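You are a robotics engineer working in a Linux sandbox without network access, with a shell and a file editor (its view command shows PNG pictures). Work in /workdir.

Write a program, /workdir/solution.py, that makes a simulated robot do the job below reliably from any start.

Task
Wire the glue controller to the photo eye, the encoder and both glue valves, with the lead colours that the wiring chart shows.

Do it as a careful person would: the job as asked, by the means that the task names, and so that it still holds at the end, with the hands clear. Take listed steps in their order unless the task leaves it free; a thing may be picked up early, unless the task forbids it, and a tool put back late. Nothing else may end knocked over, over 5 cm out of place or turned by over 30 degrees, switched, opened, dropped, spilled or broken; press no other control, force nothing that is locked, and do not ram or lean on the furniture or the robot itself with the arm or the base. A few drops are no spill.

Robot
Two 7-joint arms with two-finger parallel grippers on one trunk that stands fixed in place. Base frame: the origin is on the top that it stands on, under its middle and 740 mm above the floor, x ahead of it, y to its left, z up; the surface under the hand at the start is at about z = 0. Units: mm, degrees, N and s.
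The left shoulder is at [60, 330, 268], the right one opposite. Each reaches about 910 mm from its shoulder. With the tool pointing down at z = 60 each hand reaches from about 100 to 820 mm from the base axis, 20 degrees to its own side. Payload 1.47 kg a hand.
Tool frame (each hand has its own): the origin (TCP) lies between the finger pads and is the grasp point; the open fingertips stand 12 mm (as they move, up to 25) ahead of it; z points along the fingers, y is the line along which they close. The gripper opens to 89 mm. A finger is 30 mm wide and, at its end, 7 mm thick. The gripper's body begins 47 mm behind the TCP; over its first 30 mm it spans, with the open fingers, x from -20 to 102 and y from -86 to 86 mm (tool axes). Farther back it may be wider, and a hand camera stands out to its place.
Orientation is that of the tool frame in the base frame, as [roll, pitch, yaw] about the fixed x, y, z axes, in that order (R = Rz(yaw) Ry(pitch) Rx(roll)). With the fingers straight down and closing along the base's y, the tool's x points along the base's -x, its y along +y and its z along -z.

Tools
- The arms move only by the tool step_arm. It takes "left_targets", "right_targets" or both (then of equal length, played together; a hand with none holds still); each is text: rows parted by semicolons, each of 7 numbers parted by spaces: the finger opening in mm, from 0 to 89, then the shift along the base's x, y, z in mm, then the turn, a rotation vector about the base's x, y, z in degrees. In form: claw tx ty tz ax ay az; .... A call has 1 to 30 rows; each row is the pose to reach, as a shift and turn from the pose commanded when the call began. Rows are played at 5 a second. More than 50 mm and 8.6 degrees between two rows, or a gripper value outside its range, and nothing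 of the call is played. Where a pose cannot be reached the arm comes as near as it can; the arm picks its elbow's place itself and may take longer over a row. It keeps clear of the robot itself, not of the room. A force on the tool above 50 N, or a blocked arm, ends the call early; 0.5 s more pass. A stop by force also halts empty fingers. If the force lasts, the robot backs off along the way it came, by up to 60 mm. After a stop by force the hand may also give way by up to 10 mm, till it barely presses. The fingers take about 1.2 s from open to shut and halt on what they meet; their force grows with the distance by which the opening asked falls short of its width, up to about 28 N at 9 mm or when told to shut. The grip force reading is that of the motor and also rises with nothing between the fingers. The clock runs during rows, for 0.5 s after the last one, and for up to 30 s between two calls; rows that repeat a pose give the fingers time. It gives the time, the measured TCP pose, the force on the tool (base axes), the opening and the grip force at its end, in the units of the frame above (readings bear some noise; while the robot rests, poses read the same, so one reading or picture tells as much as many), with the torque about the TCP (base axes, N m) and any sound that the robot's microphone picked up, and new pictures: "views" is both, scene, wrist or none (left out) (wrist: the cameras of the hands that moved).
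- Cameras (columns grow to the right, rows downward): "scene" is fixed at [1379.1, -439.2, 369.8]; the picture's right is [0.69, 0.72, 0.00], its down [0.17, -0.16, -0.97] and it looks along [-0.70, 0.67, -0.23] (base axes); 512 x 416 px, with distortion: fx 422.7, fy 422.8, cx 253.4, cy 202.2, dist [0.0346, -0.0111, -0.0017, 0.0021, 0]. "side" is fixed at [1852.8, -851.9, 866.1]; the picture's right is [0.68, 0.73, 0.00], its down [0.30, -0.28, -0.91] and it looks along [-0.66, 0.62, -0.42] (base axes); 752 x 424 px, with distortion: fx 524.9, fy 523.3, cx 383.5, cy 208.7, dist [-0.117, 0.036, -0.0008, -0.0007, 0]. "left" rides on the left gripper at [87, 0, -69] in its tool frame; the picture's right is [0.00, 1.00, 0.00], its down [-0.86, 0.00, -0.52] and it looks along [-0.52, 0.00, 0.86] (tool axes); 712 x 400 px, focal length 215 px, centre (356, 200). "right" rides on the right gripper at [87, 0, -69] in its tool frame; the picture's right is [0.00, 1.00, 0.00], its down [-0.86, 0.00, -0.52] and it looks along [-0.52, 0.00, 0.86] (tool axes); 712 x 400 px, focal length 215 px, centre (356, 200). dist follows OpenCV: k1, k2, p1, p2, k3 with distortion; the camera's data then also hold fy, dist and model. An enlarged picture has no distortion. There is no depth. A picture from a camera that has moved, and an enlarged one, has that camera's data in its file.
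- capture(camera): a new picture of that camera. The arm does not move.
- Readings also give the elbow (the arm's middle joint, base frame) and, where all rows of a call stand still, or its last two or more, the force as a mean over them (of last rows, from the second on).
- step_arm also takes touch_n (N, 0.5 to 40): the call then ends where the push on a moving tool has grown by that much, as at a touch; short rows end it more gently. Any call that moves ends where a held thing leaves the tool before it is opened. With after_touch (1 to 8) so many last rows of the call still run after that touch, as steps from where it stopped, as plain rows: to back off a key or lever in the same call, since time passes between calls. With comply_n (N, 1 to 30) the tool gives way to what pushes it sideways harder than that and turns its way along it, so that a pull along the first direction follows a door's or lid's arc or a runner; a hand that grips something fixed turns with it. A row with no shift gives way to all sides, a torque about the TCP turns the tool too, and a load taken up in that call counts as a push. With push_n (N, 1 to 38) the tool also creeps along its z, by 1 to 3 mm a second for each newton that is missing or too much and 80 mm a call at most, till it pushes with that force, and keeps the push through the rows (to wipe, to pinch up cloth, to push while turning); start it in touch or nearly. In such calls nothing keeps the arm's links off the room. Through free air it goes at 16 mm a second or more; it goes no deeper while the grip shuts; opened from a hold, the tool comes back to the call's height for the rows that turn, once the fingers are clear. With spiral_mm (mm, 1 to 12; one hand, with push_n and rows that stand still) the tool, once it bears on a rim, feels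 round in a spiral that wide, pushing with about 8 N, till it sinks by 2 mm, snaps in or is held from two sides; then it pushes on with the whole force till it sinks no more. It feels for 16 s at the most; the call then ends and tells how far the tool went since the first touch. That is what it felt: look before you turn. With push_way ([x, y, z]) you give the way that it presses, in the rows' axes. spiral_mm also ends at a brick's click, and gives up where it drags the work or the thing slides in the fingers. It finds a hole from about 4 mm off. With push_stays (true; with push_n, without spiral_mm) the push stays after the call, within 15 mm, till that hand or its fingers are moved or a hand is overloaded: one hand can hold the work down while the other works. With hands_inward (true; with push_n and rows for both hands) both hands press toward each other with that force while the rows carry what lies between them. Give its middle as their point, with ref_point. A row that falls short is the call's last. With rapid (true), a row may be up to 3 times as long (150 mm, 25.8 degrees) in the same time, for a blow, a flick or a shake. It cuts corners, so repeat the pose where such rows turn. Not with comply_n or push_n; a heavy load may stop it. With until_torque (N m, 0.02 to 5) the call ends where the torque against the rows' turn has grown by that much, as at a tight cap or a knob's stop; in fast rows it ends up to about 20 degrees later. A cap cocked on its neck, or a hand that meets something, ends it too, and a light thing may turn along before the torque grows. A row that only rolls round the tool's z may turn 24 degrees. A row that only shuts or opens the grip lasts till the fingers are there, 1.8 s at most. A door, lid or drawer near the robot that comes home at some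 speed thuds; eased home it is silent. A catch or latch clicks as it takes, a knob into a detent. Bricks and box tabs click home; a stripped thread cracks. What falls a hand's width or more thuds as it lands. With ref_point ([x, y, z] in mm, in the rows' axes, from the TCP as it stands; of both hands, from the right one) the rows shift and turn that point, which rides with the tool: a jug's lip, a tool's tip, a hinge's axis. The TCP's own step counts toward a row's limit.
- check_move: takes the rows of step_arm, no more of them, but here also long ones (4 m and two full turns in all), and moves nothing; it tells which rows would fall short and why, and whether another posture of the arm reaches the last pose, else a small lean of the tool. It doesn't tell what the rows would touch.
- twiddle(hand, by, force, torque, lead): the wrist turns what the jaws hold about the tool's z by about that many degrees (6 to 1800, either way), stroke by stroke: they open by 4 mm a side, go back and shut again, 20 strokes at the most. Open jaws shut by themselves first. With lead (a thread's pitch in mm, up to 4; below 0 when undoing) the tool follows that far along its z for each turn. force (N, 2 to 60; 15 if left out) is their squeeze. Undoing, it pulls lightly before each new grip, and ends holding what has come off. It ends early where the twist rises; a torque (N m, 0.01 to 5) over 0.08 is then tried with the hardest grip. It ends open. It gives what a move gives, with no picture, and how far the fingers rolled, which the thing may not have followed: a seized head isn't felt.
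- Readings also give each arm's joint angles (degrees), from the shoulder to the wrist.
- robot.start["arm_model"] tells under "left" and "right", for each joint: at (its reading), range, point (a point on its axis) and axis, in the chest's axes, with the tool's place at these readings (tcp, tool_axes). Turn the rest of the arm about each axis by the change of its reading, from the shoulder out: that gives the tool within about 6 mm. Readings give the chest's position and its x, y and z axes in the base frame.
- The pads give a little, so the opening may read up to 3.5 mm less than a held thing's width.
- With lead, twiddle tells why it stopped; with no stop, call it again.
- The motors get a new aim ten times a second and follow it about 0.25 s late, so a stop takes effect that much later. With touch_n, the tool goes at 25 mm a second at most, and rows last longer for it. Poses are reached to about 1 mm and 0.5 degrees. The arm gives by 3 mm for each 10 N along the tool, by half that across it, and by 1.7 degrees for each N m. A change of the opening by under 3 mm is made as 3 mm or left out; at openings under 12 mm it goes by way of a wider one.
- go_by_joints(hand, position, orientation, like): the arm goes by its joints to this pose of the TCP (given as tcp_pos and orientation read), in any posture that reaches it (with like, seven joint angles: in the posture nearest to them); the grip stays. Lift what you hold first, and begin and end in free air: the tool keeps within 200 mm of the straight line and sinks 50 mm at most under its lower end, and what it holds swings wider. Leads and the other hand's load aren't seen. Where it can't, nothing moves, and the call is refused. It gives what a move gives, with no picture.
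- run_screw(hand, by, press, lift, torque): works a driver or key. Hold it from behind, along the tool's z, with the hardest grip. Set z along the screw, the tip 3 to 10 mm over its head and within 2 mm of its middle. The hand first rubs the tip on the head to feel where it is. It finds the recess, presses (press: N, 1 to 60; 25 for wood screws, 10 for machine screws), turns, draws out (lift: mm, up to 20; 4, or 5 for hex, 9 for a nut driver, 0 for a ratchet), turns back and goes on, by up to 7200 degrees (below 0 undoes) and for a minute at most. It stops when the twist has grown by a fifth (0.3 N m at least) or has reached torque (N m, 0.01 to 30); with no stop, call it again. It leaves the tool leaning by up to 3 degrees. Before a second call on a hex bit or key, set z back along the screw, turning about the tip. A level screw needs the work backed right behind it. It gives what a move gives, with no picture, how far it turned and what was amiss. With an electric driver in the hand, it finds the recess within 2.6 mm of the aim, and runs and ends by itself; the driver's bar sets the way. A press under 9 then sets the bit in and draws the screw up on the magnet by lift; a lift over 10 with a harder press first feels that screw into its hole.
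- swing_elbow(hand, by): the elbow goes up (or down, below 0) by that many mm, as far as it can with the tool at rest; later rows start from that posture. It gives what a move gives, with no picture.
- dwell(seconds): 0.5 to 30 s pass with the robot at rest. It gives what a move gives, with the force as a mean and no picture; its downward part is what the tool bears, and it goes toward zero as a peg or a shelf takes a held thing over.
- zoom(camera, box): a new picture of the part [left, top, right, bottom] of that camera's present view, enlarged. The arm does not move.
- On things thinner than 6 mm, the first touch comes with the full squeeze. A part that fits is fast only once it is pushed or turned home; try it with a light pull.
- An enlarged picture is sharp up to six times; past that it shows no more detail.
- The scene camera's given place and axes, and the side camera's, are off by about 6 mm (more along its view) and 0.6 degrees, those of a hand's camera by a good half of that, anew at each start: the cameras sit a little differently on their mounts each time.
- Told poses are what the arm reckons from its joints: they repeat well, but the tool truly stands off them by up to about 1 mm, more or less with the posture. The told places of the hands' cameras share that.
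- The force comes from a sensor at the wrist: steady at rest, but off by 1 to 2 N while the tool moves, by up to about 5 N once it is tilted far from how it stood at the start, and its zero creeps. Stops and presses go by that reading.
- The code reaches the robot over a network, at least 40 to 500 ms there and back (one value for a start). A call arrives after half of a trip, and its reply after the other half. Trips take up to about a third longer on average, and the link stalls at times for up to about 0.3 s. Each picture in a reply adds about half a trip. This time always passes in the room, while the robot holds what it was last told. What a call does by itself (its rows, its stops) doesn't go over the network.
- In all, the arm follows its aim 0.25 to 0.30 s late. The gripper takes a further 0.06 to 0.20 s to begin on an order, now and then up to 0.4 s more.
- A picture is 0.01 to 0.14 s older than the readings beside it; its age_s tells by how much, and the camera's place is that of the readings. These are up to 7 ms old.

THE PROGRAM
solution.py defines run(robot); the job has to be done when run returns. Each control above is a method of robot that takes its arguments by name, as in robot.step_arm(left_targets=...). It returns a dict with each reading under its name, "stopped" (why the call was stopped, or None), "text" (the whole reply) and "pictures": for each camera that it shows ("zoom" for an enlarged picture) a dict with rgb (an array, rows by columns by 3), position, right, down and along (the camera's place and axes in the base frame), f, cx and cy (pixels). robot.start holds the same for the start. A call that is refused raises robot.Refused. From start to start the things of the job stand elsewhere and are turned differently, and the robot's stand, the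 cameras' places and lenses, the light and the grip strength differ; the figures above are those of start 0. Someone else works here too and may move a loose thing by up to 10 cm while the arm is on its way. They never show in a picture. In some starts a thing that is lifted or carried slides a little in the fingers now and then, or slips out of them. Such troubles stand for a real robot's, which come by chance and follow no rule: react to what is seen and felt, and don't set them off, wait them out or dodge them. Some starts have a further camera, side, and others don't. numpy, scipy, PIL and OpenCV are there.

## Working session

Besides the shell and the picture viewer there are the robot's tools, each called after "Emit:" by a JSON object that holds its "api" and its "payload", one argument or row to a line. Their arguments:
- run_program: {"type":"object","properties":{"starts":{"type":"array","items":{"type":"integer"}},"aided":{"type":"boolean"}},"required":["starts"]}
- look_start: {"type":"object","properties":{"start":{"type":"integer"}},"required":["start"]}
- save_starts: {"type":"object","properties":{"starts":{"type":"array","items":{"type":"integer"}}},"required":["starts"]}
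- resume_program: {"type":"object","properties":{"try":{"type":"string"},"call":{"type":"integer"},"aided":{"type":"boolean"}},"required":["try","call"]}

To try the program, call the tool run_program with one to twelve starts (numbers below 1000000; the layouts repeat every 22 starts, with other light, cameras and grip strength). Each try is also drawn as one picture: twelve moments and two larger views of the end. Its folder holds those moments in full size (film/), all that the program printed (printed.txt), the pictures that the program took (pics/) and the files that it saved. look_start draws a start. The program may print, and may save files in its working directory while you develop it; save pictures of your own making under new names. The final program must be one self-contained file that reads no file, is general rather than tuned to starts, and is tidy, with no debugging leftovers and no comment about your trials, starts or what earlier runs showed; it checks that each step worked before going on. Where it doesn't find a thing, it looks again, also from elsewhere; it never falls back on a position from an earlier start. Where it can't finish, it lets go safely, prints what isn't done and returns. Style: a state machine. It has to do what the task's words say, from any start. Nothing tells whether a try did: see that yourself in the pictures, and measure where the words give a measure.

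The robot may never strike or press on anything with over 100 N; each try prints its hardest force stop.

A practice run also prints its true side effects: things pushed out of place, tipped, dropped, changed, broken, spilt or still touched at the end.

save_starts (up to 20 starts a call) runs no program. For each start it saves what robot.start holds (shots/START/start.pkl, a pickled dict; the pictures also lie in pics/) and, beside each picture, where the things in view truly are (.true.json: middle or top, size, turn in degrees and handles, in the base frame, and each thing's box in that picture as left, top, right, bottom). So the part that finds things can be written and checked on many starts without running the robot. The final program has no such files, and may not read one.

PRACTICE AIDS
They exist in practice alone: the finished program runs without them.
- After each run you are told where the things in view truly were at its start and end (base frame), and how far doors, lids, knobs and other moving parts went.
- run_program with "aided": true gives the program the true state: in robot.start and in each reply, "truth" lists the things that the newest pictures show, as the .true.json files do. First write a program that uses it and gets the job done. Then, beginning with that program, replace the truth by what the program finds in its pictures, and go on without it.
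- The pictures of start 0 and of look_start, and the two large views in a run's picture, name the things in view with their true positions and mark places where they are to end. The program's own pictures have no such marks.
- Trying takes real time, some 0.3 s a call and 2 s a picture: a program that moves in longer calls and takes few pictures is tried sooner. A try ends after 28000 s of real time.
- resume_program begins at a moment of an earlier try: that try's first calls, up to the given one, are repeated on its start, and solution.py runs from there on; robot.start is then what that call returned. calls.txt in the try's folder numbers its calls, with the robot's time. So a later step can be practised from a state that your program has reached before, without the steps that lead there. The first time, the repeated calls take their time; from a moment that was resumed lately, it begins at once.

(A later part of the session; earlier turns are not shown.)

Emit:
{"api": "run_program", "payload": {
  "starts": [0,1,2,3,4,5,6,7,9,10,11,12],
  "aided": true
}}

```text
start 0: the program ran to its end; ended at 24 s after 19 calls; force stops 0; side effects: none; picture: runs/011_start0/film.png
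truly, at the start (base frame, mm): yellow lead middle [675.0, -183.0, 3.0]; yellow plug middle [637.0, 0.0, 7.0], turned -145.0 degrees; yellow plug middle [694.0, 3.0, 7.0], turned 1.0 degrees; green lead middle [677.0, 362.0, 3.0]; green plug middle [672.0, 175.0, 7.0], turned -36.0 degrees; green plug middle [728.0, 182.0, 7.0], turned -168.0 degrees; red lead middle [777.0, 458.0, 3.0]; red plug middle [750.0, 273.0, 7.0], turned -177.0 degrees; red plug middle [806.0, 274.0, 7.0], turned -175.0 degrees; blue lead middle [802.0, -94.0, 3.0]; blue plug middle [757.0, 86.0, 7.0], turned 3.0 degrees; blue plug middle [813.0, 92.0, 7.0], turned -47.0 degrees; wiring chart middle [322.0, 21.0, 133.0], turned 101.0 degrees
truly, at the end (base frame, mm): yellow lead middle [675.0, -183.0, 3.0]; yellow plug middle [637.0, 0.0, 7.0], turned -145.0 degrees; yellow plug middle [694.0, 3.0, 7.0], turned 1.0 degrees; green lead middle [677.0, 362.0, 3.0]; green plug middle [672.0, 175.0, 7.0], turned -36.0 degrees; green plug middle [728.0, 182.0, 7.0], turned -168.0 degrees; red lead middle [777.0, 458.0, 3.0]; red plug middle [750.0, 273.0, 7.0], turned -177.0 degrees; red plug middle [806.0, 274.0, 7.0], turned -175.0 degrees; blue lead middle [802.0, -94.0, 3.0]; blue plug middle [757.0, 86.0, 7.0], turned 3.0 degrees; blue plug middle [813.0, 92.0, 7.0], turned -47.0 degrees; wiring chart middle [322.0, 21.0, 133.0], turned 101.0 degrees
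2.5 [array([-0.4,  1. ,  0. ]), array([-0.2,  0.3, -0.3])] [88.1, -15.1, -68.7, 82.1, -7.7, 121.9, -160.6] [28.7, 5.3, -4.6, 72.1, 9.7, 120.6, -152.3]
7.6 [1.3, -2.4, -13.5, 87.8, -0.7, 94.6, -12.2] [500.6, 430.0, 419.8] None
12.1 [28.0, 1.1, -8.2, 83.9, 0.3, 95.1, 20.0] [500.0, -170.1, 420.4] None
14.0 [array([ 0.6, -0.3,  0.4]), array([-0.1,  0.6,  0.9])] [2.5, 12.7, -10.5, 107.8, 7.3, 39.9, -12.1] [29.2, 20.6, -7.1, 96.2, -7.4, 45.1, 27.4]
16.4 [array([ 0. , -0.2, -0.6]), array([ 0.5, -0.3, -0.2])] [2.8, 36.6, -9.4, 75.0, 4.9, 78.6, -6.6] [21.7, 48.9, -2.0, 54.0, 4.8, 86.4, 19.6]
19.6 [array([-0.6, -0.4, -0.1]), array([ 0. , -0.2,  0. ])] [2.7, 32.7, -15.9, 82.3, 14.4, 75.0, 28.9] [21.7, 35.8, -8.4, 77.1, 14.3, 73.2, 54.9]
23.3 [array([ 0. , -0.7, -0.4]), array([ 0.4, -0.2,  0.5])] [-2.8, 31.0, -4.0, 84.2, -6.1, 71.4, -49.1] [17.2, 39.2, 3.7, 70.3, -6.4, 79.8, -23.1]
real 47.370733976364136

start 1: the program ran to its end; ended at 20 s after 19 calls; force stops 0; side effects: none; picture: runs/011_start1/film.png
truly, at the start (base frame, mm): yellow lead middle [738.0, -140.0, 3.0]; yellow plug middle [667.0, 32.0, 7.0], turned -134.0 degrees; yellow plug middle [722.0, 45.0, 7.0], turned 12.0 degrees; green lead middle [749.0, 439.0, 3.0]; green plug middle [630.0, 295.0, 7.0], turned -34.0 degrees; green plug middle [678.0, 266.0, 7.0], turned 158.0 degrees; red lead middle [609.0, 295.0, 31.0]; red plug middle [648.0, 118.0, 7.0], turned -149.0 degrees; red plug middle [696.0, 146.0, 7.0], turned -149.0 degrees; blue lead middle [824.0, -15.0, 3.0]; blue plug middle [751.0, 156.0, 7.0], turned 12.0 degrees; blue plug middle [805.0, 170.0, 7.0], turned -37.0 degrees; wiring chart middle [288.0, 101.0, 133.0], turned 90.0 degrees
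truly, at the end (base frame, mm): yellow lead middle [738.0, -140.0, 3.0]; yellow plug middle [667.0, 32.0, 7.0], turned -134.0 degrees; yellow plug middle [722.0, 45.0, 7.0], turned 12.0 degrees; green lead middle [749.0, 439.0, 3.0]; green plug middle [630.0, 295.0, 7.0], turned -34.0 degrees; green plug middle [678.0, 266.0, 7.0], turned 158.0 degrees; red lead middle [609.0, 295.0, 31.0]; red plug middle [648.0, 118.0, 7.0], turned -149.0 degrees; red plug middle [696.0, 146.0, 7.0], turned -149.0 degrees; blue lead middle [824.0, -15.0, 3.0]; blue plug middle [751.0, 156.0, 7.0], turned 12.0 degrees; blue plug middle [805.0, 170.0, 7.0], turned -37.0 degrees; wiring chart middle [288.0, 101.0, 133.0], turned 90.0 degrees
2.0 [array([-0.2, -0.2,  0. ]), array([-0.2, -0.1,  0.4])] [54.8, -5.1, -45.9, 82.0, -0.4, 121.4, -170.7] [139.5, -25.3, -88.5, 71.9, -11.1, 121.0, -130.6]
6.1 [-7.5, -2.4, -5.2, 87.9, -0.2, 94.5, -12.6] [500.2, 430.6, 419.8] None
9.9 [35.1, 1.1, -15.4, 83.9, 0.4, 95.0, 19.7] [500.1, -170.0, 420.3] None
11.8 [array([-0.3,  0.4, -0.7]), array([-0.3, -0.6, -1. ])] [-5.1, 12.6, -2.4, 107.7, 4.9, 40.3, -10.8] [34.8, 21.1, -13.7, 96.3, -3.9, 45.0, 25.3]
13.9 [array([ 0.5, -0.8,  0.5]), array([-0.2,  0. , -0.1])] [-1.9, 36.6, -2.3, 74.4, 0.5, 78.9, -4.1] [24.4, 49.0, -7.4, 54.1, 8.9, 86.7, 17.9]
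16.2 [array([-0.3, -0.8, -0.7]), array([-0.1,  0. , -0.7])] [-2.5, 32.2, -8.8, 82.4, 10.7, 74.4, 31.0] [25.7, 36.2, -14.0, 77.2, 17.6, 73.7, 53.1]
19.4 [array([-0.2,  0.1,  0.1]), array([ 0. , -0.2, -0.4])] [-7.9, 30.7, 2.5, 84.5, -9.3, 71.4, -47.2] [22.4, 38.9, -4.1, 71.0, -1.7, 79.0, -25.5]
real 39.65232014656067

start 2: the program ran to its end; ended at 23 s after 19 calls; force stops 0; side effects: none; picture: runs/011_start2/film.png
truly, at the start (base frame, mm): yellow lead middle [603.0, -55.0, 3.0]; yellow plug middle [617.0, 132.0, 7.0], turned -158.0 degrees; yellow plug middle [661.0, 98.0, 7.0], turned -40.0 degrees; green lead middle [731.0, 458.0, 3.0]; green plug middle [629.0, 302.0, 7.0], turned 152.0 degrees; green plug middle [680.0, 281.0, 7.0], turned 165.0 degrees; red lead middle [806.0, 476.0, 3.0]; red plug middle [763.0, 299.0, 7.0], turned 167.0 degrees; red plug middle [813.0, 287.0, 7.0], turned -179.0 degrees; blue lead middle [799.0, -89.0, 3.0]; blue plug middle [741.0, 88.0, 7.0], turned 8.0 degrees; blue plug middle [795.0, 97.0, 7.0], turned -42.0 degrees; wiring chart middle [318.0, 52.0, 133.0], turned 102.0 degrees
truly, at the end (base frame, mm): yellow lead middle [603.0, -55.0, 3.0]; yellow plug middle [617.0, 132.0, 7.0], turned -158.0 degrees; yellow plug middle [661.0, 98.0, 7.0], turned -40.0 degrees; green lead middle [731.0, 458.0, 3.0]; green plug middle [629.0, 302.0, 7.0], turned 152.0 degrees; green plug middle [680.0, 281.0, 7.0], turned 165.0 degrees; red lead middle [806.0, 476.0, 3.0]; red plug middle [763.0, 299.0, 7.0], turned 167.0 degrees; red plug middle [813.0, 287.0, 7.0], turned -179.0 degrees; blue lead middle [799.0, -89.0, 3.0]; blue plug middle [741.0, 88.0, 7.0], turned 8.0 degrees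; blue plug middle [795.0, 97.0, 7.0], turned -42.0 degrees; wiring chart middle [318.0, 52.0, 133.0], turned 102.0 degrees
2.8 [array([ 0.2, -0.1,  0.5]), array([-0.1,  0. , -0.2])] [-74.5, -12.1, 68.4, 81.5, 9.6, 122.7, 175.3] [41.8, 5.6, -19.1, 72.1, 10.9, 120.8, -153.6]
7.6 [-31.5, -2.4, 18.0, 87.8, 0.7, 94.7, -13.5] [499.9, 430.1, 419.7] None
11.8 [40.7, 1.0, -20.9, 84.1, 0.2, 94.9, 19.8] [499.9, -169.7, 420.5] None
13.7 [array([ 0. , -0.5, -0.6]), array([-0.7, -0.2, -0.1])] [-25.4, 13.2, 19.5, 107.8, -3.0, 40.1, -5.0] [39.2, 21.5, -18.8, 96.3, -1.2, 45.0, 23.5]
16.2 [array([ 0.2,  0.2, -0.1]), array([0.3, 0.4, 0.9])] [-15.1, 37.7, 16.9, 74.2, -10.4, 79.7, 2.0] [26.5, 49.5, -11.5, 53.4, 11.8, 87.4, 16.6]
19.4 [array([-0.7,  0. , -0.2]), array([ 0.1,  0.1, -0.3])] [-16.7, 32.2, 10.1, 82.5, 0.7, 73.8, 36.9] [30.2, 37.1, -20.6, 76.8, 21.5, 74.7, 50.9]
22.7 [array([-0.4, -0.3, -0.7]), array([ 0.5, -0.3, -0.8])] [-22.5, 32.6, 22.1, 84.1, -19.9, 73.3, -40.8] [24.6, 39.2, -7.5, 70.8, 0.2, 79.1, -26.6]
real 47.25545048713684

start 3: the program ran to its end; ended at 19 s after 19 calls; force stops 0; side effects: none; picture: runs/011_start3/film.png
truly, at the start (base frame, mm): yellow lead middle [753.0, 1.0, 4.0]; yellow plug middle [636.0, 143.0, 7.0], turned -151.0 degrees; yellow plug middle [682.0, 175.0, 7.0], turned 29.0 degrees; green lead middle [597.0, 467.0, 43.0]; green plug middle [604.0, 305.0, 7.0], turned 11.0 degrees; green plug middle [659.0, 320.0, 7.0], turned -165.0 degrees; red lead middle [688.0, 564.0, 3.0]; red plug middle [755.0, 391.0, 7.0], turned -148.0 degrees; red plug middle [803.0, 418.0, 7.0], turned -145.0 degrees; blue lead middle [775.0, 23.0, 4.0]; blue plug middle [789.0, 203.0, 7.0], turned -6.0 degrees; blue plug middle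 [843.0, 202.0, 7.0], turned -18.0 degrees; wiring chart middle [312.0, -5.0, 133.0], turned 91.0 degrees
truly, at the end (base frame, mm): yellow lead middle [753.0, 1.0, 4.0]; yellow plug middle [636.0, 143.0, 7.0], turned -151.0 degrees; yellow plug middle [682.0, 175.0, 7.0], turned 29.0 degrees; green lead middle [597.0, 467.0, 43.0]; green plug middle [604.0, 305.0, 7.0], turned 11.0 degrees; green plug middle [659.0, 320.0, 7.0], turned -165.0 degrees; red lead middle [688.0, 564.0, 3.0]; red plug middle [755.0, 391.0, 7.0], turned -148.0 degrees; red plug middle [803.0, 418.0, 7.0], turned -145.0 degrees; blue lead middle [775.0, 23.0, 4.0]; blue plug middle [789.0, 203.0, 7.0], turned -6.0 degrees; blue plug middle [843.0, 202.0, 7.0], turned -18.0 degrees; wiring chart middle [312.0, -5.0, 133.0], turned 91.0 degrees
1.4 [array([0.1, 0.1, 0.3]), array([ 0.5, -0.3,  0. ])] [102.2, -27.3, -69.7, 81.0, -15.8, 124.7, -148.9] [17.8, 5.2, 7.3, 72.4, 8.8, 120.1, -151.6]
5.2 [-8.5, -2.4, -4.2, 87.9, -0.1, 94.6, -12.9] [499.7, 430.3, 420.0] None
9.4 [18.3, 0.9, 1.8, 84.3, -0.2, 94.8, 20.2] [499.9, -169.8, 419.9] None
11.2 [array([0.4, 0.7, 0.7]), array([ 0.6, -0.3,  0.8])] [-5.9, 12.6, -1.6, 107.5, 4.3, 40.5, -9.9] [21.3, 20.7, 2.0, 95.7, -11.7, 45.8, 29.9]
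13.1 [array([ 0.3, -0.2,  0.2]), array([-0.2,  0. ,  0.1])] [-4.6, 36.8, 1.7, 74.2, -1.8, 79.2, -2.9] [17.8, 48.8, 5.6, 54.2, -0.5, 86.3, 22.0]
15.6 [array([ 0.1, -0.3, -0.2]), array([-0.2, -0.3,  0.4])] [-5.3, 32.1, -5.0, 82.2, 8.5, 74.3, 32.6] [16.3, 35.2, -0.7, 77.7, 9.6, 72.2, 57.5]
18.9 [array([-0.1, -0.2, -0.6]), array([-0.3,  0. , -0.1])] [-10.7, 31.0, 6.2, 84.3, -11.2, 71.8, -46.2] [12.7, 39.5, 10.8, 70.5, -10.8, 80.1, -20.6]
real 37.371659994125366

start 4: the program ran to its end; ended at 29 s after 19 calls; force stops 0; side effects: none; picture: runs/011_start4/film.png
truly, at the start (base frame, mm): yellow lead middle [633.0, -45.0, 3.0]; yellow plug middle [638.0, 145.0, 7.0], turned -157.0 degrees; yellow plug middle [687.0, 116.0, 7.0], turned -32.0 degrees; green lead middle [649.0, 472.0, 3.0]; green plug middle [639.0, 292.0, 7.0], turned -175.0 degrees; green plug middle [698.0, 286.0, 7.0], turned -169.0 degrees; red lead middle [712.0, 502.0, 3.0]; red plug middle [768.0, 330.0, 7.0], turned -164.0 degrees; red plug middle [822.0, 347.0, 7.0], turned -149.0 degrees; blue lead middle [794.0, -110.0, 3.0]; blue plug middle [791.0, 76.0, 7.0], turned -10.0 degrees; blue plug middle [847.0, 68.0, 7.0], turned -60.0 degrees; wiring chart middle [295.0, 126.0, 76.0], turned 89.0 degrees
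truly, at the end (base frame, mm): yellow lead middle [633.0, -45.0, 3.0]; yellow plug middle [638.0, 145.0, 7.0], turned -157.0 degrees; yellow plug middle [687.0, 116.0, 7.0], turned -32.0 degrees; green lead middle [649.0, 472.0, 3.0]; green plug middle [639.0, 292.0, 7.0], turned -175.0 degrees; green plug middle [698.0, 286.0, 7.0], turned -169.0 degrees; red lead middle [712.0, 502.0, 3.0]; red plug middle [768.0, 330.0, 7.0], turned -164.0 degrees; red plug middle [822.0, 347.0, 7.0], turned -149.0 degrees; blue lead middle [794.0, -110.0, 3.0]; blue plug middle [791.0, 76.0, 7.0], turned -10.0 degrees; blue plug middle [847.0, 68.0, 7.0], turned -60.0 degrees; wiring chart middle [295.0, 126.0, 76.0], turned 89.0 degrees
1.8 [array([ 0. , -0.4,  0.5]), array([0.2, 0. , 0.6])] [74.9, -8.5, -62.1, 81.9, -3.1, 121.5, -166.8] [47.6, 5.7, -25.8, 72.2, 11.6, 120.7, -154.2]
7.2 [2.3, -2.6, -14.7, 88.1, -0.3, 94.4, -12.6] [499.8, 430.2, 419.7] None
11.7 [46.5, 0.9, -27.1, 84.3, 0.6, 94.7, 19.6] [500.3, -170.7, 419.9] None
14.5 [array([ 0.6, -0.1,  1. ]), array([ 0.2, -0.1,  0.3])] [3.4, 12.8, -11.5, 107.4, 7.8, 40.6, -12.1] [43.6, 22.0, -24.0, 96.4, 1.9, 44.6, 21.4]
18.2 [array([ 0. , -0.4,  0.8]), array([0. , 0. , 1.3])] [3.5, 36.6, -10.3, 74.9, 5.3, 78.6, -6.8] [28.4, 49.8, -15.7, 53.4, 15.0, 87.8, 15.2]
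23.4 [array([ 0.2, -0.2,  1.2]), array([0.1, 0. , 0. ])] [3.3, 32.9, -16.7, 81.9, 14.9, 75.4, 28.5] [33.0, 37.9, -24.9, 76.5, 24.3, 75.5, 49.3]
27.9 [array([ 0.3, -0.1,  0.8]), array([-0.2,  0.2, -0.2])] [-2.2, 30.9, -4.8, 84.3, -5.6, 71.2, -49.3] [27.1, 39.6, -11.4, 70.5, 2.9, 79.5, -28.2]
real 51.66146159172058

start 5: the program ran to its end; ended at 28 s after 19 calls; force stops 0; side effects: none; picture: runs/011_start5/film.png
truly, at the start (base frame, mm): yellow lead middle [690.0, -199.0, 4.0]; yellow plug middle [612.0, -32.0, 7.0], turned 10.0 degrees; yellow plug middle [664.0, -14.0, 7.0], turned -179.0 degrees; green lead middle [661.0, 421.0, 3.0]; green plug middle [649.0, 232.0, 7.0], turned -46.0 degrees; green plug middle [701.0, 252.0, 7.0], turned -156.0 degrees; red lead middle [776.0, 505.0, 3.0]; red plug middle [758.0, 320.0, 7.0], turned -175.0 degrees; red plug middle [814.0, 323.0, 7.0], turned -172.0 degrees; blue lead middle [702.0, -126.0, 4.0]; blue plug middle [750.0, 53.0, 7.0], turned -24.0 degrees; blue plug middle [798.0, 33.0, 7.0], turned -21.0 degrees; wiring chart middle [316.0, 87.0, 133.0], turned 99.0 degrees
truly, at the end (base frame, mm): yellow lead middle [690.0, -199.0, 4.0]; yellow plug middle [612.0, -32.0, 7.0], turned 10.0 degrees; yellow plug middle [664.0, -14.0, 7.0], turned -179.0 degrees; green lead middle [661.0, 421.0, 3.0]; green plug middle [649.0, 232.0, 7.0], turned -46.0 degrees; green plug middle [701.0, 252.0, 7.0], turned -156.0 degrees; red lead middle [776.0, 505.0, 3.0]; red plug middle [758.0, 320.0, 7.0], turned -175.0 degrees; red plug middle [814.0, 323.0, 7.0], turned -172.0 degrees; blue lead middle [702.0, -126.0, 4.0]; blue plug middle [750.0, 53.0, 7.0], turned -24.0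 degrees; blue plug middle [798.0, 33.0, 7.0], turned -21.0 degrees; wiring chart middle [316.0, 87.0, 133.0], turned 99.0 degrees
2.1 [array([0.2, 0.2, 0. ]), array([-0.4,  0.6,  0. ])] [55.8, -5.5, -46.6, 82.2, -0.7, 121.1, -170.2] [138.9, -25.1, -88.1, 72.4, -11.0, 120.6, -130.6]
7.6 [-8.3, -2.6, -4.2, 88.2, -0.3, 94.3, -12.5] [499.6, 429.6, 419.6] None
11.7 [37.6, 1.1, -18.0, 84.0, 0.5, 95.0, 19.9] [499.8, -170.1, 420.2] None
14.1 [array([ 0. , -0.4,  0.1]), array([ 0. , -0.3,  0.1])] [-5.7, 12.5, -1.7, 107.9, 4.5, 39.9, -10.2] [36.7, 21.2, -15.9, 96.2, -2.4, 45.0, 24.1]
17.3 [array([ 0.4, -0.2, -0.1]), array([-0.2, -0.1, -0.6])] [-2.4, 36.7, -1.6, 74.2, 0.2, 79.1, -3.8] [25.4, 49.0, -9.4, 54.3, 10.2, 86.6, 17.0]
22.1 [array([-0.3,  0. ,  0.3]), array([-0.2,  0.3, -0.4])] [-3.1, 32.0, -8.1, 82.3, 10.5, 74.5, 31.0] [27.2, 36.3, -16.1, 77.2, 18.7, 73.8, 52.5]
26.9 [array([ 0.1,  0.1, -0.1]), array([ 0.3, -0.3, -0.1])] [-8.2, 30.9, 3.1, 84.3, -9.8, 71.5, -46.9] [23.1, 39.2, -5.3, 70.6, -0.9, 79.3, -26.1]
real 51.20389533042908

start 6: the program ran to its end; ended at 19 s after 19 calls; force stops 0; side effects: none; picture: runs/011_start6/film.png
truly, at the start (base frame, mm): yellow lead middle [620.0, -147.0, 3.0]; yellow plug middle [586.0, 40.0, 7.0], turned -144.0 degrees; yellow plug middle [639.0, 21.0, 7.0], turned -21.0 degrees; green lead middle [670.0, 367.0, 4.0]; green plug middle [604.0, 192.0, 7.0], turned 169.0 degrees; green plug middle [659.0, 181.0, 7.0], turned 169.0 degrees; red lead middle [732.0, 481.0, 3.0]; red plug middle [773.0, 301.0, 7.0], turned 0.0 degrees; red plug middle [822.0, 318.0, 7.0], turned -155.0 degrees; blue lead middle [858.0, -120.0, -1.0]; blue plug middle [778.0, 47.0, 7.0], turned 17.0 degrees; blue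 plug middle [833.0, 65.0, 7.0], turned 17.0 degrees; wiring chart middle [311.0, -11.0, 133.0], turned 88.0 degrees
truly, at the end (base frame, mm): yellow lead middle [620.0, -147.0, 3.0]; yellow plug middle [586.0, 40.0, 7.0], turned -144.0 degrees; yellow plug middle [639.0, 21.0, 7.0], turned -21.0 degrees; green lead middle [670.0, 367.0, 4.0]; green plug middle [604.0, 192.0, 7.0], turned 169.0 degrees; green plug middle [659.0, 181.0, 7.0], turned 169.0 degrees; red lead middle [732.0, 481.0, 3.0]; red plug middle [773.0, 301.0, 7.0], turned 0.0 degrees; red plug middle [822.0, 318.0, 7.0], turned -155.0 degrees; blue lead middle [858.0, -120.0, -1.0]; blue plug middle [778.0, 47.0, 7.0], turned 17.0 degrees; blue plug middle [833.0, 65.0, 7.0], turned 17.0 degrees; wiring chart middle [311.0, -11.0, 133.0], turned 88.0 degrees
1.6 [array([0.3, 0.6, 0.5]), array([ 0.2,  0. , -0.2])] [80.9, -10.8, -66.0, 82.0, -4.6, 121.5, -164.6] [33.4, 5.4, -9.8, 72.1, 10.1, 120.6, -152.7]
5.5 [-5.3, -2.4, -7.3, 88.0, -0.3, 94.4, -12.6] [500.4, 430.6, 419.4] None
9.7 [32.5, 1.1, -12.7, 83.9, 0.1, 95.1, 19.9] [499.7, -170.0, 420.2] None
11.7 [array([-0.3,  0.5, -0.6]), array([ 0. , -0.3, -0.3])] [-3.0, 12.5, -4.6, 108.0, 5.4, 39.8, -10.6] [32.7, 20.9, -11.3, 96.1, -5.3, 45.2, 26.1]
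13.5 [array([-0.1, -0.2, -0.5]), array([-0.6,  0. , -0.6])] [-0.8, 36.6, -4.1, 74.7, 1.9, 78.8, -4.8] [23.3, 49.2, -5.3, 53.5, 7.4, 87.1, 18.5]
15.7 [array([ 0.5, -0.3, -0.2]), array([ 0.3, -0.9,  0.3])] [-1.1, 32.4, -10.7, 82.2, 11.7, 74.6, 30.5] [24.1, 36.0, -12.0, 77.0, 16.3, 73.7, 53.6]
19.0 [array([0.4, 0.3, 0.1]), array([-0.2, -0.5, -0.3])] [-6.6, 30.9, 0.8, 84.2, -8.4, 71.5, -47.8] [21.1, 39.0, -2.1, 70.8, -3.1, 79.3, -24.9]
real 40.75683045387268

start 7: the program ran to its end; ended at 25 s after 19 calls; force stops 0; side effects: none; picture: runs/011_start7/film.png
truly, at the start (base frame, mm): yellow lead middle [641.0, -207.0, 3.0]; yellow plug middle [638.0, -17.0, 7.0], turned -160.0 degrees; yellow plug middle [688.0, -44.0, 7.0], turned -29.0 degrees; green lead middle [744.0, 400.0, 4.0]; green plug middle [635.0, 249.0, 7.0], turned -20.0 degrees; green plug middle [685.0, 224.0, 7.0], turned 54.0 degrees; red lead middle [690.0, 298.0, 3.0]; red plug middle [639.0, 119.0, 7.0], turned 176.0 degrees; red plug middle [695.0, 113.0, 7.0], turned 176.0 degrees; blue lead middle [749.0, -140.0, 3.0]; blue plug middle [781.0, 43.0, 7.0], turned -20.0 degrees; blue plug middle [834.0, 26.0, 7.0], turned -69.0 degrees; wiring chart middle [293.0, -25.0, 133.0], turned 89.0 degrees
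truly, at the end (base frame, mm): yellow lead middle [641.0, -207.0, 3.0]; yellow plug middle [638.0, -17.0, 7.0], turned -160.0 degrees; yellow plug middle [688.0, -44.0, 7.0], turned -29.0 degrees; green lead middle [744.0, 400.0, 4.0]; green plug middle [635.0, 249.0, 7.0], turned -20.0 degrees; green plug middle [685.0, 224.0, 7.0], turned 54.0 degrees; red lead middle [690.0, 298.0, 3.0]; red plug middle [639.0, 119.0, 7.0], turned 176.0 degrees; red plug middle [695.0, 113.0, 7.0], turned 176.0 degrees; blue lead middle [749.0, -140.0, 3.0]; blue plug middle [781.0, 43.0, 7.0], turned -20.0 degrees; blue plug middle [834.0, 26.0, 7.0], turned -69.0 degrees; wiring chart middle [293.0, -25.0, 133.0], turned 89.0 degrees
1.7 [array([-0.1, -0.4,  0.4]), array([-0.2,  0.6,  0.5])] [71.7, -7.9, -59.6, 82.0, -2.7, 121.4, -167.5] [28.6, 5.0, -4.6, 72.6, 9.9, 120.1, -152.4]
6.3 [5.6, -2.5, -17.7, 87.9, -0.7, 94.5, -12.0] [500.1, 430.1, 420.2] None
10.6 [28.1, 1.1, -8.2, 84.0, 0.2, 95.0, 19.8] [499.9, -169.6, 419.7] None
12.7 [array([-0.5,  0.1, -0.2]), array([-0.7,  0.1, -0.5])] [6.2, 12.8, -14.5, 107.9, 8.6, 40.2, -13.0] [29.2, 20.7, -7.1, 96.1, -7.2, 45.5, 27.2]
15.8 [array([-0.1, -0.1,  0.2]), array([0.2, 0.4, 0.5])] [5.2, 37.4, -12.9, 74.1, 6.8, 79.5, -7.5] [21.6, 49.0, -2.0, 53.7, 5.0, 86.8, 19.5]
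19.9 [array([ 0. ,  0.3, -0.3]), array([ 0. ,  0.6, -0.4])] [5.1, 33.2, -19.3, 82.1, 16.3, 75.3, 27.6] [21.9, 35.7, -8.5, 77.3, 14.2, 73.0, 54.8]
23.8 [array([-0.2, -0.2, -0.2]), array([ 0.3, -0.6, -0.2])] [-0.6, 30.9, -7.1, 84.6, -4.3, 71.0, -50.4] [17.4, 39.4, 3.6, 70.1, -6.5, 80.0, -23.0]
real 41.75049924850464

start 9: the program ran to its end; ended at 23 s after 19 calls; force stops 0; side effects: none; picture: runs/011_start9/film.png
truly, at the start (base frame, mm): yellow lead middle [656.0, -87.0, 3.0]; yellow plug middle [634.0, 102.0, 7.0], turned -158.0 degrees; yellow plug middle [687.0, 84.0, 7.0], turned -20.0 degrees; green lead middle [769.0, 462.0, 3.0]; green plug middle [657.0, 316.0, 7.0], turned 159.0 degrees; green plug middle [705.0, 286.0, 7.0], turned 157.0 degrees; red lead middle [742.0, 484.0, 4.0]; red plug middle [763.0, 299.0, 7.0], turned 36.0 degrees; red plug middle [818.0, 316.0, 7.0], turned -168.0 degrees; blue lead middle [770.0, -137.0, 3.0]; blue plug middle [738.0, 46.0, 7.0], turned -1.0 degrees; blue plug middle [794.0, 48.0, 7.0], turned -51.0 degrees; wiring chart middle [314.0, 140.0, 133.0], turned 101.0 degrees
truly, at the end (base frame, mm): yellow lead middle [656.0, -87.0, 3.0]; yellow plug middle [634.0, 102.0, 7.0], turned -158.0 degrees; yellow plug middle [687.0, 84.0, 7.0], turned -20.0 degrees; green lead middle [769.0, 462.0, 3.0]; green plug middle [657.0, 316.0, 7.0], turned 159.0 degrees; green plug middle [705.0, 286.0, 7.0], turned 157.0 degrees; red lead middle [742.0, 484.0, 4.0]; red plug middle [763.0, 299.0, 7.0], turned 36.0 degrees; red plug middle [818.0, 316.0, 7.0], turned -168.0 degrees; blue lead middle [770.0, -137.0, 3.0]; blue plug middle [738.0, 46.0, 7.0], turned -1.0 degrees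; blue plug middle [794.0, 48.0, 7.0], turned -51.0 degrees; wiring chart middle [314.0, 140.0, 133.0], turned 101.0 degrees
2.1 [array([-0.4,  0.2, -0.2]), array([ 0. , -0.1, -0.1])] [36.1, -4.1, -29.0, 82.1, 0.7, 121.3, -172.1] [73.4, 8.3, -55.9, 72.1, 14.7, 121.5, -157.5]
6.7 [4.6, -2.7, -16.7, 88.0, -0.8, 94.5, -12.1] [499.7, 429.8, 420.2] None
11.1 [48.3, 0.9, -28.6, 84.2, 0.5, 94.8, 19.5] [499.7, -169.8, 420.6] None
13.0 [array([-0.3,  0.4,  0.1]), array([0.1, 0.3, 1. ])] [5.2, 12.8, -13.5, 107.8, 8.5, 40.4, -13.1] [44.7, 22.5, -25.5, 95.8, 2.9, 45.4, 20.8]
15.3 [array([-0.1, -0.6, -0.4]), array([-0.1, -0.1, -0.5])] [4.7, 37.3, -12.1, 74.2, 6.4, 79.4, -7.5] [28.9, 50.2, -16.8, 53.2, 15.9, 87.9, 14.8]
18.3 [array([-0.5,  0.6, -0.3]), array([-0.1, -0.4, -0.6])] [4.4, 33.3, -18.5, 81.8, 16.0, 75.6, 27.8] [34.0, 38.0, -26.4, 76.9, 25.1, 75.4, 49.2]
22.1 [array([ 0.1, -0.4,  0.2]), array([0.3, 0.1, 0.2])] [-0.9, 31.0, -6.5, 84.4, -4.9, 71.2, -49.7] [29.7, 39.8, -15.2, 70.7, 4.9, 79.3, -29.1]
real 42.88157033920288

start 10: the program ran to its end; ended at 30 s after 19 calls; force stops 0; side effects: none; picture: runs/011_start10/film.png
truly, at the start (base frame, mm): yellow lead middle [680.0, -162.0, 3.0]; yellow plug middle [613.0, 14.0, 7.0], turned -165.0 degrees; yellow plug middle [666.0, 18.0, 7.0], turned -176.0 degrees; green lead middle [647.0, 477.0, 3.0]; green plug middle [641.0, 287.0, 7.0], turned -53.0 degrees; green plug middle [692.0, 312.0, 7.0], turned -150.0 degrees; red lead middle [803.0, 402.0, 3.0]; red plug middle [753.0, 223.0, 7.0], turned 175.0 degrees; red plug middle [808.0, 216.0, 7.0], turned 178.0 degrees; blue lead middle [736.0, -180.0, 3.0]; blue plug middle [737.0, 5.0, 7.0], turned -4.0 degrees; blue plug middle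 [792.0, -3.0, 7.0], turned -10.0 degrees; wiring chart middle [336.0, -26.0, 133.0], turned 105.0 degrees
truly, at the end (base frame, mm): yellow lead middle [680.0, -162.0, 3.0]; yellow plug middle [613.0, 14.0, 7.0], turned -165.0 degrees; yellow plug middle [666.0, 18.0, 7.0], turned -176.0 degrees; green lead middle [647.0, 477.0, 3.0]; green plug middle [641.0, 287.0, 7.0], turned -53.0 degrees; green plug middle [692.0, 312.0, 7.0], turned -150.0 degrees; red lead middle [803.0, 402.0, 3.0]; red plug middle [753.0, 223.0, 7.0], turned 175.0 degrees; red plug middle [808.0, 216.0, 7.0], turned 178.0 degrees; blue lead middle [736.0, -180.0, 3.0]; blue plug middle [737.0, 5.0, 7.0], turned -4.0 degrees; blue plug middle [792.0, -3.0, 7.0], turned -10.0 degrees; wiring chart middle [336.0, -26.0, 133.0], turned 105.0 degrees
1.9 [array([0.4, 0.3, 0.2]), array([-0.4,  0.1, -0.1])] [40.0, -4.0, -32.7, 81.8, 0.6, 121.5, -171.8] [38.0, 5.3, -14.8, 72.3, 10.3, 120.6, -153.1]
7.5 [-11.4, -2.3, -1.5, 87.8, 0.0, 94.6, -12.9] [500.1, 430.5, 420.4] None
12.0 [36.8, 0.9, -17.0, 84.3, 0.1, 94.8, 19.9] [499.9, -170.6, 420.3] None
14.9 [array([-0.2, -0.4,  0.4]), array([-0.4,  0.2,  0.8])] [-8.3, 12.3, 1.0, 108.1, 3.7, 39.8, -9.6] [36.0, 21.0, -15.1, 96.3, -3.1, 45.0, 24.5]
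18.4 [array([-0.1, -0.4, -0.6]), array([ 0. , -0.5,  0.4])] [-4.2, 36.6, 0.8, 74.5, -0.9, 78.9, -3.1] [25.1, 48.9, -8.7, 54.3, 9.6, 86.6, 17.3]
23.2 [array([0.1, 0.4, 0.7]), array([-0.1, -0.2,  0.8])] [-4.8, 32.0, -5.8, 82.2, 9.1, 74.3, 32.1] [26.6, 36.2, -15.3, 77.1, 18.3, 73.9, 52.6]
28.7 [array([0.2, 0.3, 0.4]), array([-0.2,  0.1, -0.3])] [-10.0, 30.8, 5.3, 84.5, -10.9, 71.5, -46.4] [23.0, 39.2, -5.0, 70.5, -1.1, 79.5, -25.9]
real 53.66862750053406

start 11: the program ran to its end; ended at 22 s after 19 calls; force stops 0; side effects: none; picture: runs/011_start11/film.png
truly, at the start (base frame, mm): yellow lead middle [613.0, -203.0, 3.0]; yellow plug middle [617.0, -15.0, 7.0], turned -152.0 degrees; yellow plug middle [663.0, -49.0, 7.0], turned -38.0 degrees; green lead middle [627.0, 468.0, 2.0]; green plug middle [628.0, 281.0, 7.0], turned 2.0 degrees; green plug middle [683.0, 295.0, 7.0], turned -164.0 degrees; red lead middle [741.0, 430.0, 3.0]; red plug middle [731.0, 244.0, 7.0], turned -172.0 degrees; red plug middle [787.0, 249.0, 7.0], turned -170.0 degrees; blue lead middle [836.0, -118.0, 2.0]; blue plug middle [744.0, 44.0, 7.0], turned 21.0 degrees; blue plug middle [796.0, 64.0, 7.0], turned 21.0 degrees; wiring chart middle [285.0, -12.0, 133.0], turned 91.0 degrees
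truly, at the end (base frame, mm): yellow lead middle [613.0, -203.0, 3.0]; yellow plug middle [617.0, -15.0, 7.0], turned -152.0 degrees; yellow plug middle [663.0, -49.0, 7.0], turned -38.0 degrees; green lead middle [627.0, 468.0, 2.0]; green plug middle [628.0, 281.0, 7.0], turned 2.0 degrees; green plug middle [683.0, 295.0, 7.0], turned -164.0 degrees; red lead middle [741.0, 430.0, 3.0]; red plug middle [731.0, 244.0, 7.0], turned -172.0 degrees; red plug middle [787.0, 249.0, 7.0], turned -170.0 degrees; blue lead middle [836.0, -118.0, 2.0]; blue plug middle [744.0, 44.0, 7.0], turned 21.0 degrees; blue plug middle [796.0, 64.0, 7.0], turned 21.0 degrees; wiring chart middle [285.0, -12.0, 133.0], turned 91.0 degrees
1.7 [array([-0.3, -0.4,  0. ]), array([-0.1, -0.1,  0.2])] [65.3, -6.7, -54.5, 82.1, -1.8, 121.2, -168.9] [31.8, 5.1, -8.0, 72.4, 10.0, 120.3, -152.7]
6.2 [4.2, -2.3, -16.4, 87.7, -0.6, 94.7, -12.4] [500.5, 430.2, 420.1] None
10.5 [30.9, 0.9, -11.1, 84.2, 0.2, 94.9, 19.8] [499.4, -169.9, 419.7] None
12.6 [array([-0.3,  0.6, -0.5]), array([-0.2, -0.1, -1. ])] [4.8, 12.8, -13.2, 107.8, 8.8, 40.3, -13.3] [31.5, 20.8, -9.8, 96.4, -6.0, 44.9, 26.6]
14.9 [array([ 0.2, -0.1, -0.4]), array([ 0. ,  0.6, -0.4])] [4.5, 37.0, -11.9, 74.6, 6.2, 79.0, -7.4] [22.9, 48.7, -4.2, 54.5, 6.4, 86.2, 19.1]
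18.1 [array([-0.1,  0. , -0.1]), array([-0.3,  0.2,  0.2])] [4.4, 33.1, -18.3, 82.1, 15.9, 75.3, 28.1] [23.5, 35.7, -10.8, 77.4, 15.5, 73.2, 54.3]
21.9 [array([-0.2, -0.2, -0.3]), array([0.1, 0.6, 0.3])] [-1.3, 31.0, -6.2, 84.4, -4.8, 71.2, -50.0] [18.7, 39.2, 1.6, 70.3, -5.2, 79.7, -23.6]
real 41.26046013832092

start 12: the program ran to its end; ended at 20 s after 19 calls; force stops 0; side effects: none; picture: runs/011_start12/film.png
truly, at the start (base frame, mm): yellow lead middle [721.0, -109.0, 3.0]; yellow plug middle [674.0, 63.0, 7.0], turned 6.0 degrees; yellow plug middle [716.0, 77.0, 7.0], turned -10.0 degrees; green lead middle [613.0, 481.0, 4.0]; green plug middle [604.0, 293.0, 7.0], turned 13.0 degrees; green plug middle [657.0, 312.0, 7.0], turned -158.0 degrees; red lead middle [701.0, 497.0, 3.0]; red plug middle [741.0, 315.0, 7.0], turned -156.0 degrees; red plug middle [793.0, 335.0, 7.0], turned -154.0 degrees; blue lead middle [774.0, -133.0, 3.0]; blue plug middle [772.0, 53.0, 7.0], turned 174.0 degrees; blue plug middle [830.0, 45.0, 7.0], turned -14.0 degrees; wiring chart middle [297.0, 81.0, 133.0], turned 93.0 degrees
truly, at the end (base frame, mm): yellow lead middle [721.0, -109.0, 3.0]; yellow plug middle [674.0, 63.0, 7.0], turned 6.0 degrees; yellow plug middle [716.0, 77.0, 7.0], turned -10.0 degrees; green lead middle [613.0, 481.0, 4.0]; green plug middle [604.0, 293.0, 7.0], turned 13.0 degrees; green plug middle [657.0, 312.0, 7.0], turned -158.0 degrees; red lead middle [701.0, 497.0, 3.0]; red plug middle [741.0, 315.0, 7.0], turned -156.0 degrees; red plug middle [793.0, 335.0, 7.0], turned -154.0 degrees; blue lead middle [774.0, -133.0, 3.0]; blue plug middle [772.0, 53.0, 7.0], turned 174.0 degrees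; blue plug middle [830.0, 45.0, 7.0], turned -14.0 degrees; wiring chart middle [297.0, 81.0, 133.0], turned 93.0 degrees
2.0 [array([-0.1,  0.2,  0.4]), array([-0.4,  1.4, -0.4])] [103.6, -29.1, -69.1, 80.9, -17.1, 125.3, -147.0] [86.1, 14.7, -75.9, 71.4, 20.5, 123.7, -163.2]
5.7 [-8.5, -2.2, -4.2, 87.6, -0.2, 94.8, -12.6] [500.1, 430.5, 420.1] None
10.1 [35.5, 0.8, -15.7, 84.3, 0.3, 94.7, 20.0] [499.9, -170.6, 420.3] None
11.9 [array([0.2, 0.2, 0.6]), array([0.4, 0. , 0.5])] [-6.0, 12.5, -1.5, 107.7, 4.6, 40.3, -10.1] [35.1, 21.3, -14.1, 95.8, -3.7, 45.4, 24.8]
13.8 [array([ 0.1,  0.6, -0.1]), array([ 0.2, -0.3, -0.3])] [-2.7, 36.7, -1.5, 74.4, 0.2, 79.0, -4.1] [24.5, 49.0, -7.7, 54.2, 9.2, 86.6, 17.4]
16.2 [array([-0.2, -0.1, -0.3]), array([-0.3, -0.6,  0. ])] [-3.2, 32.0, -8.0, 82.5, 10.4, 74.3, 31.2] [26.0, 35.9, -14.4, 77.6, 17.8, 73.4, 52.7]
19.6 [array([0. , 0. , 0.1]), array([0.3, 0. , 0. ])] [-8.3, 31.0, 3.2, 84.1, -9.8, 71.8, -46.9] [22.6, 39.1, -4.3, 70.6, -1.8, 79.3, -25.6]
real 41.84823775291443
```

```bash
cd /workdir; for s in 1 3 4; do cat runs/011_start$s/printed.txt; done; grep -l STOP runs/011*/printed.txt
```

```text
2.0 [array([-0.2, -0.2,  0. ]), array([-0.2, -0.1,  0.4])] [54.8, -5.1, -45.9, 82.0, -0.4, 121.4, -170.7] [139.5, -25.3, -88.5, 71.9, -11.1, 121.0, -130.6]
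6.1 [-7.5, -2.4, -5.2, 87.9, -0.2, 94.5, -12.6] [500.2, 430.6, 419.8] None
9.9 [35.1, 1.1, -15.4, 83.9, 0.4, 95.0, 19.7] [500.1, -170.0, 420.3] None
11.8 [array([-0.3,  0.4, -0.7]), array([-0.3, -0.6, -1. ])] [-5.1, 12.6, -2.4, 107.7, 4.9, 40.3, -10.8] [34.8, 21.1, -13.7, 96.3, -3.9, 45.0, 25.3]
13.9 [array([ 0.5, -0.8,  0.5]), array([-0.2,  0. , -0.1])] [-1.9, 36.6, -2.3, 74.4, 0.5, 78.9, -4.1] [24.4, 49.0, -7.4, 54.1, 8.9, 86.7, 17.9]
16.2 [array([-0.3, -0.8, -0.7]), array([-0.1,  0. , -0.7])] [-2.5, 32.2, -8.8, 82.4, 10.7, 74.4, 31.0] [25.7, 36.2, -14.0, 77.2, 17.6, 73.7, 53.1]
19.4 [array([-0.2,  0.1,  0.1]), array([ 0. , -0.2, -0.4])] [-7.9, 30.7, 2.5, 84.5, -9.3, 71.4, -47.2] [22.4, 38.9, -4.1, 71.0, -1.7, 79.0, -25.5]
real 39.65232014656067
1.4 [array([0.1, 0.1, 0.3]), array([ 0.5, -0.3,  0. ])] [102.2, -27.3, -69.7, 81.0, -15.8, 124.7, -148.9] [17.8, 5.2, 7.3, 72.4, 8.8, 120.1, -151.6]
5.2 [-8.5, -2.4, -4.2, 87.9, -0.1, 94.6, -12.9] [499.7, 430.3, 420.0] None
9.4 [18.3, 0.9, 1.8, 84.3, -0.2, 94.8, 20.2] [499.9, -169.8, 419.9] None
11.2 [array([0.4, 0.7, 0.7]), array([ 0.6, -0.3,  0.8])] [-5.9, 12.6, -1.6, 107.5, 4.3, 40.5, -9.9] [21.3, 20.7, 2.0, 95.7, -11.7, 45.8, 29.9]
13.1 [array([ 0.3, -0.2,  0.2]), array([-0.2,  0. ,  0.1])] [-4.6, 36.8, 1.7, 74.2, -1.8, 79.2, -2.9] [17.8, 48.8, 5.6, 54.2, -0.5, 86.3, 22.0]
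15.6 [array([ 0.1, -0.3, -0.2]), array([-0.2, -0.3,  0.4])] [-5.3, 32.1, -5.0, 82.2, 8.5, 74.3, 32.6] [16.3, 35.2, -0.7, 77.7, 9.6, 72.2, 57.5]
18.9 [array([-0.1, -0.2, -0.6]), array([-0.3,  0. , -0.1])] [-10.7, 31.0, 6.2, 84.3, -11.2, 71.8, -46.2] [12.7, 39.5, 10.8, 70.5, -10.8, 80.1, -20.6]
real 37.371659994125366
1.8 [array([ 0. , -0.4,  0.5]), array([0.2, 0. , 0.6])] [74.9, -8.5, -62.1, 81.9, -3.1, 121.5, -166.8] [47.6, 5.7, -25.8, 72.2, 11.6, 120.7, -154.2]
7.2 [2.3, -2.6, -14.7, 88.1, -0.3, 94.4, -12.6] [499.8, 430.2, 419.7] None
11.7 [46.5, 0.9, -27.1, 84.3, 0.6, 94.7, 19.6] [500.3, -170.7, 419.9] None
14.5 [array([ 0.6, -0.1,  1. ]), array([ 0.2, -0.1,  0.3])] [3.4, 12.8, -11.5, 107.4, 7.8, 40.6, -12.1] [43.6, 22.0, -24.0, 96.4, 1.9, 44.6, 21.4]
18.2 [array([ 0. , -0.4,  0.8]), array([0. , 0. , 1.3])] [3.5, 36.6, -10.3, 74.9, 5.3, 78.6, -6.8] [28.4, 49.8, -15.7, 53.4, 15.0, 87.8, 15.2]
23.4 [array([ 0.2, -0.2,  1.2]), array([0.1, 0. , 0. ])] [3.3, 32.9, -16.7, 81.9, 14.9, 75.4, 28.5] [33.0, 37.9, -24.9, 76.5, 24.3, 75.5, 49.3]
27.9 [array([ 0.3, -0.1,  0.8]), array([-0.2,  0.2, -0.2])] [-2.2, 30.9, -4.8, 84.3, -5.6, 71.2, -49.3] [27.1, 39.6, -11.4, 70.5, 2.9, 79.5, -28.2]
real 51.66146159172058
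```

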